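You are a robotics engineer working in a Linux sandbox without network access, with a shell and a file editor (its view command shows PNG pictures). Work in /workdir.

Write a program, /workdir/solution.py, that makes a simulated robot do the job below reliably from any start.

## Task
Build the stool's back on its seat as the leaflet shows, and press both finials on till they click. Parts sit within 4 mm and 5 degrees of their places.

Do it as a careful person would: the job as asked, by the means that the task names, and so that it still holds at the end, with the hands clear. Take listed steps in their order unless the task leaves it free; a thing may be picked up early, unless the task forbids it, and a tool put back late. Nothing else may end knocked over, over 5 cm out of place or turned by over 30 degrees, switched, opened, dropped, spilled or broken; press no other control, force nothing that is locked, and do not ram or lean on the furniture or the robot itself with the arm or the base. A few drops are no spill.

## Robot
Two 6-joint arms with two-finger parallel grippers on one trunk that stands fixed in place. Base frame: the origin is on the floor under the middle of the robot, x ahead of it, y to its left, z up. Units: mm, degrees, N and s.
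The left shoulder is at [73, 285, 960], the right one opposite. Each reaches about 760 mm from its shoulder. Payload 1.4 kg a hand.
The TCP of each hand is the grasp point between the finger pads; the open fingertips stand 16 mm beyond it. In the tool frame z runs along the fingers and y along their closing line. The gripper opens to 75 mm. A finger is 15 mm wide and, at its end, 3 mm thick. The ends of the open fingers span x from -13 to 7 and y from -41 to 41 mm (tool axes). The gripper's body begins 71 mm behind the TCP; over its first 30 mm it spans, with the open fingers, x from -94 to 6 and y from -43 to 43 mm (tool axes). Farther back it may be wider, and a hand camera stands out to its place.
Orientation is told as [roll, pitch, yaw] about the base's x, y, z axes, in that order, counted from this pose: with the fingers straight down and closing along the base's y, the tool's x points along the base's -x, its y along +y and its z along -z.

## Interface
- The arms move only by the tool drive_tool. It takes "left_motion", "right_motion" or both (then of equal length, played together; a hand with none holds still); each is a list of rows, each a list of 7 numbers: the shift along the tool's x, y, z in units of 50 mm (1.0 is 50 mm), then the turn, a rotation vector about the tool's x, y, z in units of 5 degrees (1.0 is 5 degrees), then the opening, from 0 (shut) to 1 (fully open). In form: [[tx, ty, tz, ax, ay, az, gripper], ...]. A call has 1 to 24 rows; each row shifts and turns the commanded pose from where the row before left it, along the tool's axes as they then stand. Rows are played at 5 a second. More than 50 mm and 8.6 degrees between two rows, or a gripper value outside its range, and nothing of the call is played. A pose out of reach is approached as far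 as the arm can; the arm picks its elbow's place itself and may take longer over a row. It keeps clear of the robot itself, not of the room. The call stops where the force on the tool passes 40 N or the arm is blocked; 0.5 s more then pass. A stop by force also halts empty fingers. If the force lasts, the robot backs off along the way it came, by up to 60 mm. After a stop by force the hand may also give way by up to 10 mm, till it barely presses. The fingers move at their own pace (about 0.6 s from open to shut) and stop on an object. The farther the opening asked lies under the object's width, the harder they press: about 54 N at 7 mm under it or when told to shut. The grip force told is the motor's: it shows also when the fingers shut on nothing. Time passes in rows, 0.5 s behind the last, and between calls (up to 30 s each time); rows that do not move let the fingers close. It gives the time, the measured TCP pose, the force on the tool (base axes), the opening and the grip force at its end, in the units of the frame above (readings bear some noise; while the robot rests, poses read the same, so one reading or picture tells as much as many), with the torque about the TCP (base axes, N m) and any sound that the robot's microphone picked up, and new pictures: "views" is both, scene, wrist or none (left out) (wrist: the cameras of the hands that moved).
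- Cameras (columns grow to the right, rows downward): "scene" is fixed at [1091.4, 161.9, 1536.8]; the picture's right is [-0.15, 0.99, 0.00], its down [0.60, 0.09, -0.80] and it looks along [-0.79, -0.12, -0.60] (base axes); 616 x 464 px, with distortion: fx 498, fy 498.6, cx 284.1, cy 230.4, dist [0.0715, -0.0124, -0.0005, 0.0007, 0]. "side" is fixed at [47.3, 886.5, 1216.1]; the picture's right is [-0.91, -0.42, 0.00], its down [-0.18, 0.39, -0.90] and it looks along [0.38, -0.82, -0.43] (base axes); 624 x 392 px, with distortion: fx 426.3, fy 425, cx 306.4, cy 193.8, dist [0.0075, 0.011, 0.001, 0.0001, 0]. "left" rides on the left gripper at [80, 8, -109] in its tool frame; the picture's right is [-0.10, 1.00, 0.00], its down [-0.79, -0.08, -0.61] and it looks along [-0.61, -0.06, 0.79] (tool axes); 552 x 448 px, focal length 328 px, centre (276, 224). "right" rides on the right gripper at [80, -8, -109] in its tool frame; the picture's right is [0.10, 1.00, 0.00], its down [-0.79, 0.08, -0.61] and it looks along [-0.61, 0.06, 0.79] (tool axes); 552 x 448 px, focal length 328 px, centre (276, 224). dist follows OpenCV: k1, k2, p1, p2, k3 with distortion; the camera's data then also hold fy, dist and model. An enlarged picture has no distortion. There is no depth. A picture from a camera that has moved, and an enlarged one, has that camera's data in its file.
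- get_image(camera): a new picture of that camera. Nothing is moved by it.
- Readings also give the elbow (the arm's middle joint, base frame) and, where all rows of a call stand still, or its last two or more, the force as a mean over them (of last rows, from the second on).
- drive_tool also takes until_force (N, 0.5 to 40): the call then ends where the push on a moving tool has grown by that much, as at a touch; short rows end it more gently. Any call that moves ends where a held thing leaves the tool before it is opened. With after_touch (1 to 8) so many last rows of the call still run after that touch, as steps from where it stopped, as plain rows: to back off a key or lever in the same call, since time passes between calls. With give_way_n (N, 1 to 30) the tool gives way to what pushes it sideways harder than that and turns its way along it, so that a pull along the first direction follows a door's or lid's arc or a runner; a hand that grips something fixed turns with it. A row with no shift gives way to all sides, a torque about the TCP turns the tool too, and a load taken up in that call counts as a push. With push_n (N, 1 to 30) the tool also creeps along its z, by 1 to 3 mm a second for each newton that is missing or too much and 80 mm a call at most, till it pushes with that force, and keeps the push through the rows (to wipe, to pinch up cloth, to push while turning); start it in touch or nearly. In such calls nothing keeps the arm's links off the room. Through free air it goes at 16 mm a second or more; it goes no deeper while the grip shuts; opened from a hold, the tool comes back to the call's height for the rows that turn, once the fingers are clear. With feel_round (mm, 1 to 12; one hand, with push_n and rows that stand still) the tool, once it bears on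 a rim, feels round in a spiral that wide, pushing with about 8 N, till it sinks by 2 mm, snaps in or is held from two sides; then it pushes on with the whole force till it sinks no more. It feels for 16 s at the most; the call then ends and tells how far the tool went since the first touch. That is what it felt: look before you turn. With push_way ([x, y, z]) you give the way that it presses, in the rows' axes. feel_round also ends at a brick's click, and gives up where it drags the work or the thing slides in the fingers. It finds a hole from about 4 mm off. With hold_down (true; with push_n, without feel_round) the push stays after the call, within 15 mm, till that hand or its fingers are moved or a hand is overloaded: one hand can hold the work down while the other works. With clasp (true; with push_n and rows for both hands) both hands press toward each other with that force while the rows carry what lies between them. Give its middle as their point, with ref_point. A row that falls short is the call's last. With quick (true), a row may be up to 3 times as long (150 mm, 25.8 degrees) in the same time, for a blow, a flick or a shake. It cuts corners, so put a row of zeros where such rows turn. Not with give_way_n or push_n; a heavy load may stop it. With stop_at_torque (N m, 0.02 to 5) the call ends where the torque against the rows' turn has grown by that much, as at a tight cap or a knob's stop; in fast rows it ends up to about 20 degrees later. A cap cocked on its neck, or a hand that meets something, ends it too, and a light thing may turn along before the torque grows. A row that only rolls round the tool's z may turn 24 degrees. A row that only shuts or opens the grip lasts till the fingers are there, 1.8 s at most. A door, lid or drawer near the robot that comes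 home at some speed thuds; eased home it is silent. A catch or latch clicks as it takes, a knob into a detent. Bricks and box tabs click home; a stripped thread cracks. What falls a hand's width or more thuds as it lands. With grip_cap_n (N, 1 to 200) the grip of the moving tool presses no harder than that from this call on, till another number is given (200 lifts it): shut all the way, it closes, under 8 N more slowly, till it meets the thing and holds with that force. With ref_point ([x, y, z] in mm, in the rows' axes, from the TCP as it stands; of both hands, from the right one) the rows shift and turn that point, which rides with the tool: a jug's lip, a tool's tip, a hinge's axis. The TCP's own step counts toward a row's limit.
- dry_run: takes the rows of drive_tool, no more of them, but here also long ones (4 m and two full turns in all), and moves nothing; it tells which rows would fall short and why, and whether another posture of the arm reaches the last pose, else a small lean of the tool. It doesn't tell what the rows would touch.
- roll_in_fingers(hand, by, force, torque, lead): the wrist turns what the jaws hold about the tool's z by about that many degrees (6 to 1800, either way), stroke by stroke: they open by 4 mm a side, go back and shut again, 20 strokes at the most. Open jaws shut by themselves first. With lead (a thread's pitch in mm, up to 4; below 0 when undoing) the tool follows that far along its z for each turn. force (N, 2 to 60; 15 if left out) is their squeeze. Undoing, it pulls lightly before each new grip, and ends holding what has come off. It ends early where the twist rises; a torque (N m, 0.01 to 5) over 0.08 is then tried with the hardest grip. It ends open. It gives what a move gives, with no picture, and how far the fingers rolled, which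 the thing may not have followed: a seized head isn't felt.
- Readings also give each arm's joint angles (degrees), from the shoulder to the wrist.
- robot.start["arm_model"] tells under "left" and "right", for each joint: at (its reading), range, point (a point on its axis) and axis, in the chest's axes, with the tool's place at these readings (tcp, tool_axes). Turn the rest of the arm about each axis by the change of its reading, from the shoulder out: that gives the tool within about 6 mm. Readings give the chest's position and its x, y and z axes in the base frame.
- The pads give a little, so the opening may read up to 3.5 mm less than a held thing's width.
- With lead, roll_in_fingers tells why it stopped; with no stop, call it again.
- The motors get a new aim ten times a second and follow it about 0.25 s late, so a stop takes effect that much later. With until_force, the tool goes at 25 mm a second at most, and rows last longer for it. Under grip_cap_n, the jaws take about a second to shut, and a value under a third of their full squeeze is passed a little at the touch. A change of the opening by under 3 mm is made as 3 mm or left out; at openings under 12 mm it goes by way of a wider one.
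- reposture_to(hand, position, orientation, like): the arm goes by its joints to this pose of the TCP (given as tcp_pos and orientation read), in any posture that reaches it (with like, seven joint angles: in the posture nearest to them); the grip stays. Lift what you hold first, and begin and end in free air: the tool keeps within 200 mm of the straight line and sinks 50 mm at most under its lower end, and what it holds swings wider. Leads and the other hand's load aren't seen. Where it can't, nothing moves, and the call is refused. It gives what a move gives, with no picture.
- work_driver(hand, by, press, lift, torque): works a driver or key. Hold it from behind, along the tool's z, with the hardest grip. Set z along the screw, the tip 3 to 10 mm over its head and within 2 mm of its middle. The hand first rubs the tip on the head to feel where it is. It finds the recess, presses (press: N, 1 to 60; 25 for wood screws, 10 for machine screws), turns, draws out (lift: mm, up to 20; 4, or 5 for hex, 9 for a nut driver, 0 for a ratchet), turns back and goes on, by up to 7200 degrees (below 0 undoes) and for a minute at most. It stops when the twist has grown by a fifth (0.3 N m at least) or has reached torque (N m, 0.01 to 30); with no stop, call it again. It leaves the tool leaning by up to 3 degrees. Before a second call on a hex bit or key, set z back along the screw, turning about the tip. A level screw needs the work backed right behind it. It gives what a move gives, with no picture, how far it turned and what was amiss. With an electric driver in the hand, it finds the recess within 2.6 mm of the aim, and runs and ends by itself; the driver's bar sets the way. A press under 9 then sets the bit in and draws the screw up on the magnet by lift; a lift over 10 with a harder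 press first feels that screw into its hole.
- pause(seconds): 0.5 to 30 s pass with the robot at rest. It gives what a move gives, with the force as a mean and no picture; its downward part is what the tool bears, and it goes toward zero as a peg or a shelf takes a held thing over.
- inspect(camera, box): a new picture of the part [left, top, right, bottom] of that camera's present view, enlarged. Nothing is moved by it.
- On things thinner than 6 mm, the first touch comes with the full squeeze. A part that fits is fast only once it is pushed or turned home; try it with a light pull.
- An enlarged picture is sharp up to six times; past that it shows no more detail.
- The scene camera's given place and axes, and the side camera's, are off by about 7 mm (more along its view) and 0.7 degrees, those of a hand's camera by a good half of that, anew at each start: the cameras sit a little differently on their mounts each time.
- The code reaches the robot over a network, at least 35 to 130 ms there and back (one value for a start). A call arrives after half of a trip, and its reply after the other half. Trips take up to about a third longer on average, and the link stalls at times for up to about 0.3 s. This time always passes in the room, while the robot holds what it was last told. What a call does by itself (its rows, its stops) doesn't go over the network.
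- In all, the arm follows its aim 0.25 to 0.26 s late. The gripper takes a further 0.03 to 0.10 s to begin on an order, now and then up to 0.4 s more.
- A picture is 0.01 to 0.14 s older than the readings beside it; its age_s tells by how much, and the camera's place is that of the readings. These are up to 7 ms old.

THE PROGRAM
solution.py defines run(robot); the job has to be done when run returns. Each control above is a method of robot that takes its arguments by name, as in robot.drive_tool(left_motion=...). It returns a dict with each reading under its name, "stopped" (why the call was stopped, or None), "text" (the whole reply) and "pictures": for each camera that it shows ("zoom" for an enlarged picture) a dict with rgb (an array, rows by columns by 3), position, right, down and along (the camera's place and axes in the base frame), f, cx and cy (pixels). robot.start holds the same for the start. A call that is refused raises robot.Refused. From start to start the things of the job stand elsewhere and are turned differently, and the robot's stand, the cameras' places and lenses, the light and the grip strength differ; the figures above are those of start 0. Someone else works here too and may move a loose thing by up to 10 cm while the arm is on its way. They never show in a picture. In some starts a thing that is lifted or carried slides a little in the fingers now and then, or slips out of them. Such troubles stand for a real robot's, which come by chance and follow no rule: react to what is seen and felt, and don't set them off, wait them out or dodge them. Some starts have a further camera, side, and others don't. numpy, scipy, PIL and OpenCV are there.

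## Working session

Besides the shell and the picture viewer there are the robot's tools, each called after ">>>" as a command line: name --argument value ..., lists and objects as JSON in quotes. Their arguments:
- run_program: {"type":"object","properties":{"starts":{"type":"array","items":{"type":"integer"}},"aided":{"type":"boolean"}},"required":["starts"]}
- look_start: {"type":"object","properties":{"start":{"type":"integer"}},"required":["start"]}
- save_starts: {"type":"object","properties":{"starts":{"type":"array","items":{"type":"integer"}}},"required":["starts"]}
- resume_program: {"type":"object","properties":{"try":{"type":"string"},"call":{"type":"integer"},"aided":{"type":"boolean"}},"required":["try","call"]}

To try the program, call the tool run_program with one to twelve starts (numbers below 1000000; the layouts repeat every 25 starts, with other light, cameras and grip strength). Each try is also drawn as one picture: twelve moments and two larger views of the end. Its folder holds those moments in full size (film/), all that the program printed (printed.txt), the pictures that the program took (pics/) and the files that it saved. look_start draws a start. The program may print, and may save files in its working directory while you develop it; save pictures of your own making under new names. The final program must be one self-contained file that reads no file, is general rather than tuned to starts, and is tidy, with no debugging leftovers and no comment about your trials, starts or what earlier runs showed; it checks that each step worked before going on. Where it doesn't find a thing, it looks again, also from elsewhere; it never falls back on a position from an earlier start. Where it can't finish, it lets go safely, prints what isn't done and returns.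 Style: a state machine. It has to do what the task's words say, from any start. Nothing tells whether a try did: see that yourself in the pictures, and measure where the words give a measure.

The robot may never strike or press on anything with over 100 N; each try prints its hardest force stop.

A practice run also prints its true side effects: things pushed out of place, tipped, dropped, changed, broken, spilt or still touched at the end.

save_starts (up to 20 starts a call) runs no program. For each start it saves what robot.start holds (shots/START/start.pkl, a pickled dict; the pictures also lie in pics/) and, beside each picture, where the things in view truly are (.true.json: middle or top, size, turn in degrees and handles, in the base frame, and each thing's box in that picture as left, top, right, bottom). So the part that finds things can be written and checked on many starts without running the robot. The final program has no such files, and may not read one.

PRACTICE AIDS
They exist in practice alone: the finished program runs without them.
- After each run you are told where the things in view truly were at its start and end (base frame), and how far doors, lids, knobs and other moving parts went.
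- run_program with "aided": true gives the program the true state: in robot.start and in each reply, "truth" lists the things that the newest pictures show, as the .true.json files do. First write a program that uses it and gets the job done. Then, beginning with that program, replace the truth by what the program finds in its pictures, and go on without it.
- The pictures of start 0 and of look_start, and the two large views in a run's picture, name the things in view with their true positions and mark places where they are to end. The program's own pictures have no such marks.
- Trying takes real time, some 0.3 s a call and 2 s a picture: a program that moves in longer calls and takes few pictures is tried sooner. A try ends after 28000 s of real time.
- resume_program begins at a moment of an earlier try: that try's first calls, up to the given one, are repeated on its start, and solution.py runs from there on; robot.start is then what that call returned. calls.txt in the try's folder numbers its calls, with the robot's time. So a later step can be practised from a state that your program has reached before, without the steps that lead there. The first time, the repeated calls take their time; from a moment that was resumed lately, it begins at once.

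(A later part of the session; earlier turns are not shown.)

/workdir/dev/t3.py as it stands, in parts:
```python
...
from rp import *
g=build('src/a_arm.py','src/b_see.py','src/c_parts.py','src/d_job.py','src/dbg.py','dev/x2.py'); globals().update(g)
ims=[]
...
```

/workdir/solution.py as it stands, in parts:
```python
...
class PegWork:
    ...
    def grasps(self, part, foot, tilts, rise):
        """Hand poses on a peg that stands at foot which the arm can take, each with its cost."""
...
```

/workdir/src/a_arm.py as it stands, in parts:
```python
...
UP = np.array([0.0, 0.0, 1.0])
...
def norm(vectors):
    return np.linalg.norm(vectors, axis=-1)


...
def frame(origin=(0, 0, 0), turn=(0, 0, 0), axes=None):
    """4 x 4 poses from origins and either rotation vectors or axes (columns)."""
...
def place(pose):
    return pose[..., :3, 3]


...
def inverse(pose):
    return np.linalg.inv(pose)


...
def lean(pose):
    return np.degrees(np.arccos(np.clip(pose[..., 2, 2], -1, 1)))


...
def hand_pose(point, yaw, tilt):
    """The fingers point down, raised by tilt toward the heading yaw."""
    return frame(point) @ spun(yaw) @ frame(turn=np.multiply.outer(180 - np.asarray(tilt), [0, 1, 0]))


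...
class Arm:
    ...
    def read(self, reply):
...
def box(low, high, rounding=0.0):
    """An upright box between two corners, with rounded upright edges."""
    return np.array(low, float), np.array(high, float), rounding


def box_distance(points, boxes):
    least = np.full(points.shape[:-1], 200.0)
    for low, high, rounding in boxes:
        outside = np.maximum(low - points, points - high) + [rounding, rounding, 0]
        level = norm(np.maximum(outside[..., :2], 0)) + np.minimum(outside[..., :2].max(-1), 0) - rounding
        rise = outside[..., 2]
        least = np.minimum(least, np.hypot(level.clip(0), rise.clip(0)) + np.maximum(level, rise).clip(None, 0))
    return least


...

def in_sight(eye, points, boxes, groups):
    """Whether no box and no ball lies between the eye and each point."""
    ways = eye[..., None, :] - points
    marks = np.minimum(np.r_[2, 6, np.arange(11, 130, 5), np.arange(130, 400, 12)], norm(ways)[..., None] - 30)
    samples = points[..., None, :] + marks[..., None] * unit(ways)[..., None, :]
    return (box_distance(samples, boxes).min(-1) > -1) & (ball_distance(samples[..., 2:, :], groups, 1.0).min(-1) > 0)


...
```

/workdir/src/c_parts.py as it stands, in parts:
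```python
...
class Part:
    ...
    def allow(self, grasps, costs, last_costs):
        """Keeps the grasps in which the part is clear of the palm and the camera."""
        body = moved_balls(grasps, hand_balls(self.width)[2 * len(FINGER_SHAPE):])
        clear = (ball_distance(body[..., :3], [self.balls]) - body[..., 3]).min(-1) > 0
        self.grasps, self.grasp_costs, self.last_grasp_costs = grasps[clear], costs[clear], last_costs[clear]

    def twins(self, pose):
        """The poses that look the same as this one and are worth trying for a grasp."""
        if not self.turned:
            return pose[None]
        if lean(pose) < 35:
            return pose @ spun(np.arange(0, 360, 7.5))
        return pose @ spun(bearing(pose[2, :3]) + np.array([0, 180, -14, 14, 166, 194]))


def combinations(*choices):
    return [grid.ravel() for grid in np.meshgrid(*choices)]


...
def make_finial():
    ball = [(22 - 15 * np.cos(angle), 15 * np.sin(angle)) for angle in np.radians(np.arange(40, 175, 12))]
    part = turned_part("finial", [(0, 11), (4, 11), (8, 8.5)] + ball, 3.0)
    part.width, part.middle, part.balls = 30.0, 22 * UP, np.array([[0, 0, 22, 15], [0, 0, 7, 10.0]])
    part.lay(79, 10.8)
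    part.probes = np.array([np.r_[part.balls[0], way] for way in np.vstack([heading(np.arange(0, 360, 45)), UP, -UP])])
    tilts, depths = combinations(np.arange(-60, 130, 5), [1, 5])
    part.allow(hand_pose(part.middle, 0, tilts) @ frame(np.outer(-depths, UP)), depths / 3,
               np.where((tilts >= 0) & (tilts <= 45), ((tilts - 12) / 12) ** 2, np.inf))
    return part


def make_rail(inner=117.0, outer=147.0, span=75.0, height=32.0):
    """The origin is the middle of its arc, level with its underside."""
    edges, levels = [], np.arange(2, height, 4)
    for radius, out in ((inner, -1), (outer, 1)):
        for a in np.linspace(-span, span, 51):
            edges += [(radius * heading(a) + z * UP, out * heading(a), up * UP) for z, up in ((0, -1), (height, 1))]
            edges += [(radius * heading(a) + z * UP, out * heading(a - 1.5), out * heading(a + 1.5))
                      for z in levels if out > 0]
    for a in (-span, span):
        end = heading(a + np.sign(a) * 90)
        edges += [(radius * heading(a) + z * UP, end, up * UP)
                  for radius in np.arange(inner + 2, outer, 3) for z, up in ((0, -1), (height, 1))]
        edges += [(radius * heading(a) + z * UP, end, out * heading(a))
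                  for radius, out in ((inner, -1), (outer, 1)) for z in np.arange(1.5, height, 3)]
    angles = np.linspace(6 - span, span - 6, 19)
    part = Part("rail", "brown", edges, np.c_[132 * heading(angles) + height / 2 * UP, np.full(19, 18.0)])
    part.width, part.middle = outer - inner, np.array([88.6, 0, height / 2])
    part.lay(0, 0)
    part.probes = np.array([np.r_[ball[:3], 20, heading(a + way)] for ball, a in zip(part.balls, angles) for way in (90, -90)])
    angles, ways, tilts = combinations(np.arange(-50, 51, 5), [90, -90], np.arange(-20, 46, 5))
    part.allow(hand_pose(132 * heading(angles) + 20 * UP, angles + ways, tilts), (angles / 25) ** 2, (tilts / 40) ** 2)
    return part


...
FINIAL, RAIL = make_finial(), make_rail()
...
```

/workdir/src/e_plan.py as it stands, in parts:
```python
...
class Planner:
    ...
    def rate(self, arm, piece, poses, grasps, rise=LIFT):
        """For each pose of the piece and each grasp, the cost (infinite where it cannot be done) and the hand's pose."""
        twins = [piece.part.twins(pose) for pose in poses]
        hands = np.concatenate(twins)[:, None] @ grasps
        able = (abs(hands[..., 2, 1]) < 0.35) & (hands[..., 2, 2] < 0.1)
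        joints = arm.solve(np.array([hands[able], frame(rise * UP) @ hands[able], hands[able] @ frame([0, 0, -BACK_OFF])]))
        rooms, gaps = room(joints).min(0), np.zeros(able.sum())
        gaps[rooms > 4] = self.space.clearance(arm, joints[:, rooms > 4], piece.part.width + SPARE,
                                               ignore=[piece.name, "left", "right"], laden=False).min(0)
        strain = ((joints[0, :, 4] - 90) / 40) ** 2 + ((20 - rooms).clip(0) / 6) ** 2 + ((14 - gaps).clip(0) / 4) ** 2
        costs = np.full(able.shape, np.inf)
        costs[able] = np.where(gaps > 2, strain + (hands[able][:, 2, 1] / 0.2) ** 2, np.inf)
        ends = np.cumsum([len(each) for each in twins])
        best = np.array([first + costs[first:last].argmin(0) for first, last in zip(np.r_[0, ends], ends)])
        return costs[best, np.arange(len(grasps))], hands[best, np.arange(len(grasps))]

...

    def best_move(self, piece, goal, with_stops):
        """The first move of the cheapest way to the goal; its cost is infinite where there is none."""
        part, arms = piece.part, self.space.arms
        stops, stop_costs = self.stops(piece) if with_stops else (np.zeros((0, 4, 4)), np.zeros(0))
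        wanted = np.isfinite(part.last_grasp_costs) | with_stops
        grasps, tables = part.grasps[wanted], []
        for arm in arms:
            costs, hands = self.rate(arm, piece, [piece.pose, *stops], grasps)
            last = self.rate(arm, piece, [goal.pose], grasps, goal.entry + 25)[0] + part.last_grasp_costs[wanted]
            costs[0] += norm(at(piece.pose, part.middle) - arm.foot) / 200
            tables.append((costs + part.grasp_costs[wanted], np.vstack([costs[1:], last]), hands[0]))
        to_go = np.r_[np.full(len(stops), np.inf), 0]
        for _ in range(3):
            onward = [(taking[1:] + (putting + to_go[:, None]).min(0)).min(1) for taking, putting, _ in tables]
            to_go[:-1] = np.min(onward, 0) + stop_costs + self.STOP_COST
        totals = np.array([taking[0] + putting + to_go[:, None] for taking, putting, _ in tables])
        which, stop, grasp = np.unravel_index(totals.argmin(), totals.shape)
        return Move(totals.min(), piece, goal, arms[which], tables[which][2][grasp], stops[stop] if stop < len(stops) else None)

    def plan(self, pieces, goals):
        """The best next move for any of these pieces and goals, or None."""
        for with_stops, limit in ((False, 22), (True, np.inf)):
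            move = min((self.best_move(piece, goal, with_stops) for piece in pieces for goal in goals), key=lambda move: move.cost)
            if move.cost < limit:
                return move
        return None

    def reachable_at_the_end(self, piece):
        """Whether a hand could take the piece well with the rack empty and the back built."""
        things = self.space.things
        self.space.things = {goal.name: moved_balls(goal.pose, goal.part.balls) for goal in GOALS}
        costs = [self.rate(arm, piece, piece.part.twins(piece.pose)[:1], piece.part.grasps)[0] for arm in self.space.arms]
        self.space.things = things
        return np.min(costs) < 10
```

```bash
cd /workdir; python - <<'E'
s=open('src/a_arm.py').read()
old=s[s.index('def box_distance'):s.index('def in_sight')]
new='''def box_distance(points, boxes, reach=80.0):
    x, y, z = np.ascontiguousarray(points.reshape(-1, 3).T, np.float32)
    least = np.full(len(x), reach, np.float32)
    for low, high, rounding in boxes:
        near = np.flatnonzero((z < high[2] + reach) & (x > low[0] - reach) & (x < high[0] + reach)
                              & (y > low[1] - reach) & (y < high[1] + reach))
        along, across, rise = (np.maximum(low[k] - way[near], way[near] - high[k]) for k, way in enumerate((x, y, z)))
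        least[near] = np.minimum(least[near], outside(outside(along + rounding, across + rounding) - rounding, rise))
    return least.reshape(points.shape[:-1])


def outside(a, b):
    """The distance from a corner, given the distances from its two faces."""
    return np.sqrt(np.maximum(a, 0) ** 2 + np.maximum(b, 0) ** 2) + np.minimum(np.maximum(a, b), 0)


def ball_distance(points, groups, reach=80.0):
    flat = points.reshape(-1, 3)
    x, y, z = np.ascontiguousarray(flat.T, np.float32)
    least = np.full(len(flat), reach)
    for balls in groups:
        low, high = (balls[:, :3] - balls[:, 3:]).min(0) - reach, (balls[:, :3] + balls[:, 3:]).max(0) + reach
        near = np.flatnonzero((x > low[0]) & (x < high[0]) & (y > low[1]) & (y < high[1]) & (z > low[2]) & (z < high[2]))
        for some in np.array_split(near, len(near) // 30000 + 1):
            least[some] = np.minimum(least[some], (cdist(flat[some], balls[:, :3]) - balls[:, 3]).min(1))
    return least.reshape(points.shape[:-1])


'''
s=s.replace(old,new)
s=s.replace("np.array(low, float), np.array(high, float), rounding","np.array(low, np.float32), np.array(high, np.float32), rounding")
s=s.replace("box_distance(samples, boxes).min(-1) > -1","box_distance(samples, boxes, 1.0).min(-1) > -1")
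open('src/a_arm.py','w').write(s)

s=open('src/c_parts.py').read()
old=s[s.index("    tilts, depths = combinations(np.arange(-60, 130, 5)"):s.index("def make_rail")]
new='''    across, last = np.arange(-45, 126, 5), np.arange(0, 41, 5)
    yaws, styles = combinations(np.arange(0, 360, 12), range(9))
    tilts, depths = np.array([(-25, 4), (-10, 4), (5, 4), (20, 4), (35, 4), (45, 4), (43, 9), (46, 9), (49, 9)])[styles].T
    askew = inverse(part.lying) @ hand_pose(15 * UP, yaws, tilts) @ frame(np.outer(-depths, UP))
    part.allow(np.vstack([hand_pose(part.middle, 0, np.r_[last, across]) @ frame(-4 * UP), askew]),
               np.r_[0 * last, 0 * across, depths / 2 + 8 * np.sin(np.radians(yaws)) ** 2],
               np.r_[((last - 10) / 12) ** 2, np.full(len(across) + len(yaws), np.inf)])
    return part


'''
s=s.replace(old,new)
s=s.replace('''    def twins(self, pose):
        """The poses that look the same as this one and are worth trying for a grasp."""''','''    def twins(self, pose, rolls=(0,)):
        """The poses that look the same as this one and are worth trying for a grasp."""''')
s=s.replace("np.array([0, 180, -14, 14, 166, 194]))","np.add.outer([0, 180], rolls).ravel())")
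open('src/c_parts.py','w').write(s)

s=open('src/e_plan.py').read()
s=s.replace("twins = [piece.part.twins(pose) for pose in poses]","twins = [piece.part.twins(pose, (0, -12, 12) if len(poses) == 1 else (0,)) for pose in poses]")
s=s.replace("""        costs = np.full(able.shape, np.inf)
""","""        strain += norm(place(hands[able]) - arm.foot) / 200
        costs = np.full(able.shape, np.inf)
""")
old=s[s.index("    def best_move"):s.index("        to_go = np.r_")]
new='''    def best_move(self, piece, goal, with_stops):
        """The first move of the cheapest way to the goal; its cost is infinite where there is none."""
        part, arms, tables = piece.part, self.space.arms, []
        stops, stop_costs = self.stops(piece) if with_stops else (np.zeros((0, 4, 4)), np.zeros(0))
        for arm in arms:
            first, hands = self.rate(arm, piece, [piece.pose], part.grasps)
            last = self.rate(arm, piece, [goal.pose], part.grasps, goal.entry + 25)[0] + part.last_grasp_costs
            worth_trying = np.union1d(*(np.argsort(costs[0] + part.grasp_costs)[:30] for costs in (first, last)))
            if part.turned:
                worth_trying = np.union1d(worth_trying, np.flatnonzero(part.grasp_costs < 2.5))
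            between = np.full((len(stops), len(part.grasps)), np.inf)
            if len(stops):
                between[:, worth_trying] = self.rate(arm, piece, stops, part.grasps[worth_trying])[0]
            taking = np.vstack([first, between]) + part.grasp_costs
            if part is FINIAL:  # it goes on its pin only after standing upright, which leaves no doubt about its axis
                taking[np.ix_(lean(np.array([piece.pose, *stops])) > 35, np.isfinite(part.last_grasp_costs))] = np.inf
            tables.append((taking, np.vstack([between, last]), hands[0]))
'''
s=s.replace(old,new)
s=s.replace("((False, 22), (True, np.inf))","((False, 24), (True, np.inf))")
s=s.replace("piece.part.twins(piece.pose)[:1], piece.part.grasps)[0] for arm","[piece.pose], piece.part.grasps)[0] for arm")
s=s.replace("return np.min(costs) < 10","return np.min(costs) < 25")
open('src/e_plan.py','w').write(s)
E
OMP_NUM_THREADS=1 python dev/t9.py | tail -18 | cut -c1-150; export OMP_NUM_THREADS=1 OPENBLAS_NUM_THREADS=1; (timeout 500 python dev/t8.py 0 1 2 3 4 5 6 7 8 9 10 11 12 > tmp/o1.txt 2>&1 & timeout 500 python dev/t8.py 13 14 15 16 17 18 19 20 21 22 23 24 > tmp/o2.txt 2>&1; wait); cat tmp/o1.txt tmp/o2.txt | grep -v '^    [RL] '; grep -c NONE tmp/o?.txt
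```

```text
   Ordered by: cumulative time
   List reduced from 187 to 12 due to restriction <12>

   ncalls  tottime  percall  cumtime  percall filename:lineno(function)
        1    0.000    0.000    3.062    3.062 {built-in method builtins.exec}
        1    0.000    0.000    3.062    3.062 <string>:1(<module>)
        1    0.003    0.003    3.062    3.062 <string>:1170(best_move)
        6    0.213    0.036    3.056    0.509 <string>:1134(rate)
        6    0.063    0.010    2.422    0.404 <string>:406(clearance)
        6    0.454    0.076    1.589    0.265 <string>:262(balls)
        7    0.198    0.028    1.054    0.151 <string>:90(moved_balls)
        7    0.855    0.122    0.855    0.122 <string>:69(apply)
        7    0.261    0.037    0.385    0.055 <string>:361(ball_distance)
        7    0.142    0.020    0.378    0.054 <string>:345(box_distance)
        6    0.024    0.004    0.226    0.038 <string>:248(solve)
        6    0.077    0.013    0.169    0.028 <string>:151(unchain)


0 24s 
   RAIL L 9 -19@-26>-19@90 th0 
   FIN R(-112,-105u) 29 -13@15>65@-262 L 4 15@-59>15@-22 | R(-112,-105) 45 -10@-32>-9@-264 R(-112,-105u) 23 -39@-59>40@75 R 4 15@52>15@37
1 19s 
   RAIL L 8 40@33>40@-59 th29 
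   FIN L(-112,105u) 27 34@-123>-45@67 L 5 20@-37>20@-22 | R(-112,-105) 54 35@88>35@31 R(-112,35u) 25 -19@80>60@52 R 6 20@52>20@22
2 25s 
   RAIL L 6 30@24>30@-65 th24 
   FIN R(-112,-35u) 24 -18@-122>60@59 L 4 15@-45>15@-7 | R(-112,-105) 48 4@-262>4@-24 L(-112,105u) 24 48@-60>-30@-75 L 6 25@-37>25@-30
3 23s 
   RAIL L 8 35@-15>35@-55 th35 
   FIN R(-112,-35u) 25 -33@-116>45@45 L 6 20@-52>20@-22 | R(-112,-105) 43 0@-16>1@-40 R(-112,-105u) 25 -34@-40>45@22 R 5 20@37>20@22
4 28s 
   RAIL L 8 35@-18>34@-59 th29 
   FIN L(-112,105u) 25 33@-7>-45@67 L 5 20@-22>20@-7 | L(-112,105) 58 20@-84>19@19 L(-112,-105u) 27 -19@-40>60@-37 R 8 30@45>30@30
5 23s 
   RAIL L 6 25@-16>25@-70 th20 
   FIN R(-112,-35u) 24 -23@-15>54@89 L 4 15@-59>15@-22 | R(-112,-105u) 28 45@78>-35@-65 R 4 15@52>15@37
6 21s 
   RAIL L(-20,335) 24 0@-246>0@10 th-4 L 6 30@40>30@-65 th25 
   FIN R(-112,-105u) 25 39@-65>-39@-37 L 5 15@-59>15@-14 | R(-111,-35) 47 34@-2>34@44 L(-112,-105u) 24 -19@20>60@-52 R 5 20@45>20@30
7 27s 
   RAIL L 18 -19@1>-19@-260 th10 
   FIN R(-112,-105) 42 0@-53>0@-240 L(-112,105u) 22 48@-60>-30@-75 L 4 15@-22>15@-7 | R(-70,-105) 56 45@37>45@32 L(-112,105u) 24 48@-40>-30@-75 L 6 25@-37>25@-30
8 17s 
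   RAIL L(-20,335) 29 0@-54>0@55 th-4 R 10 45@24>45@55 th-34 
   FIN R(-112,-105u) 28 34@-33>-45@-67 L 8 30@-52>30@-22 | R(-112,-105) 52 45@10>44@39 R(-112,-105u) 25 -33@-80>45@22 R 6 25@22>25@15
9 19s 
   RAIL L 8 25@-57>25@-50 th39 
   FIN R(-112,-105u) 25 39@-20>-39@-37 L 4 15@-52>15@-7 | R(-112,-105u) 27 39@-75>-39@-37 R 6 20@52>20@37
10 17s 
   RAIL L(-19,375) 27 -5@-24>-5@-235 th-9 L 8 35@-14>35@-59 th29 
   FIN L(-112,105u) 25 43@-24>-34@-105 L 5 20@-30>20@-15 | R(-112,-105u) 33 48@34>-31@-62 R 6 25@45>25@30
11 20s 
   RAIL L 8 34@-268>35@-59 th29 
   FIN R(-112,-105u) 25 43@54>-34@-225 L 5 20@-45>20@-7 | R(-112,-105) 58 47@52>49@52 L(-112,-105u) 27 -33@40>45@-45 R 8 30@45>30@30
12 26s 
   RAIL L 8 40@-14>39@-55 th34 
   FIN R(-112,105u) 26 -18@-56>60@52 L 6 25@-45>25@-30 | R(-112,-35) 53 45@16>44@48 R(-112,-35u) 24 -33@-59>45@37 R 5 20@37>20@15
13 19s 
   RAIL L(-20,335) 26 0@-241>0@0 th0 L 7 35@30>35@-59 th29 
   FIN R(-112,-105u) 24 -23@-5>54@45 L 5 20@-45>20@-7 | R(-112,-105u) 27 -23@-56>54@45 R 7 25@45>25@30
14 25s 
   RAIL L(-19,375) 27 -5@27>-5@-235 th-9 L 8 35@-14>35@-59 th29 
   FIN R(-112,105) 45 45@46>45@72 L(-112,105u) 24 -39@59>40@-37 L 5 20@-30>20@-15 | R(-112,-105) 54 43@46>43@23 L(-112,-35u) 26 -29@59>50@-45 R 6 25@45>25@30
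15 25s 
   RAIL L 7 35@-30>35@-65 th24 
   FIN R(-112,-105u) 27 48@24>-30@89 L 6 20@-59>20@-29 | R(-112,-105) 48 45@45>45@76 R(-112,35u) 23 -33@-260>45@52 R 5 15@52>15@15
16 25s 
   RAIL L 14 20@-92>20@-39 th50 
   FIN R(-112,105u) 26 -18@-32>60@52 L 5 20@-37>20@-22 | R(-112,35) 44 36@-21>36@59 L(-112,-35u) 24 -23@59>54@-52 R 5 20@52>20@22
17 27s 
   RAIL L 18 45@-8>45@40 th-49 
   FIN L(-112,105u) 23 39@-84>-39@-75 L 4 15@-7>15@-7 | R(-112,-105u) 25 -33@-82>45@59 L 6 20@-45>20@-30
18 22s 
   RAIL L 9 35@-59>35@-59 th29 
   FIN R(-112,-35u) 24 -18@-36>60@45 L 5 20@-45>20@-15 | R(-112,-105) 55 50@-9>43@75 R(-112,-105u) 25 48@40>-30@-37 R 6 25@45>25@30
19 20s 
   RAIL L 8 35@0>35@-59 th30 
   FIN R(-112,-105u) 30 34@-46>-45@-242 L 5 20@-52>20@-15 | R(-112,-105) 57 51@-36>46@64 R(-112,-105u) 25 48@40>-30@-37 R 6 25@45>25@30
20 17s 
   RAIL L 8 35@-261>35@-59 th29 
   FIN R(-112,-35u) 28 -18@-45>60@52 L 5 20@-37>20@-7 | R(-112,-105u) 38 49@33>-30@-40 R 8 30@45>30@30
21 23s 
   RAIL L 7 35@-40>35@-70 th19 
   FIN R(-112,35u) 23 -23@-15>54@52 L 5 20@-52>20@-22 | R(-112,-105) 51 35@-5>35@72 R(-112,-105u) 24 -39@-59>40@59 R 5 20@37>20@22
22 23s 
   RAIL L(-20,375) 24 -5@-42>-5@-245 th-5 L 6 30@-40>30@-70 th20 
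   FIN R(-112,105u) 24 -29@-96>50@75 L 4 15@-52>15@-37 | R(-112,-105u) 31 35@66>-45@-35 R 3 15@52>15@22
23 15s 
   RAIL L 9 40@5>40@-50 th39 
   FIN R(-112,-35u) 26 -18@-107>60@45 L 6 25@-37>25@-15 | R(-112,-105u) 28 39@32>-40@-232 R 8 30@37>30@22
24 17s 
   RAIL L 8 40@-13>40@-55 th34 
   FIN R(-112,105u) 25 -18@-15>60@52 L 6 25@-45>25@-30 | R(-112,-105u) 24 44@-71>-34@-255 R 5 20@30>20@15
tmp/o1.txt:0
tmp/o2.txt:0
```

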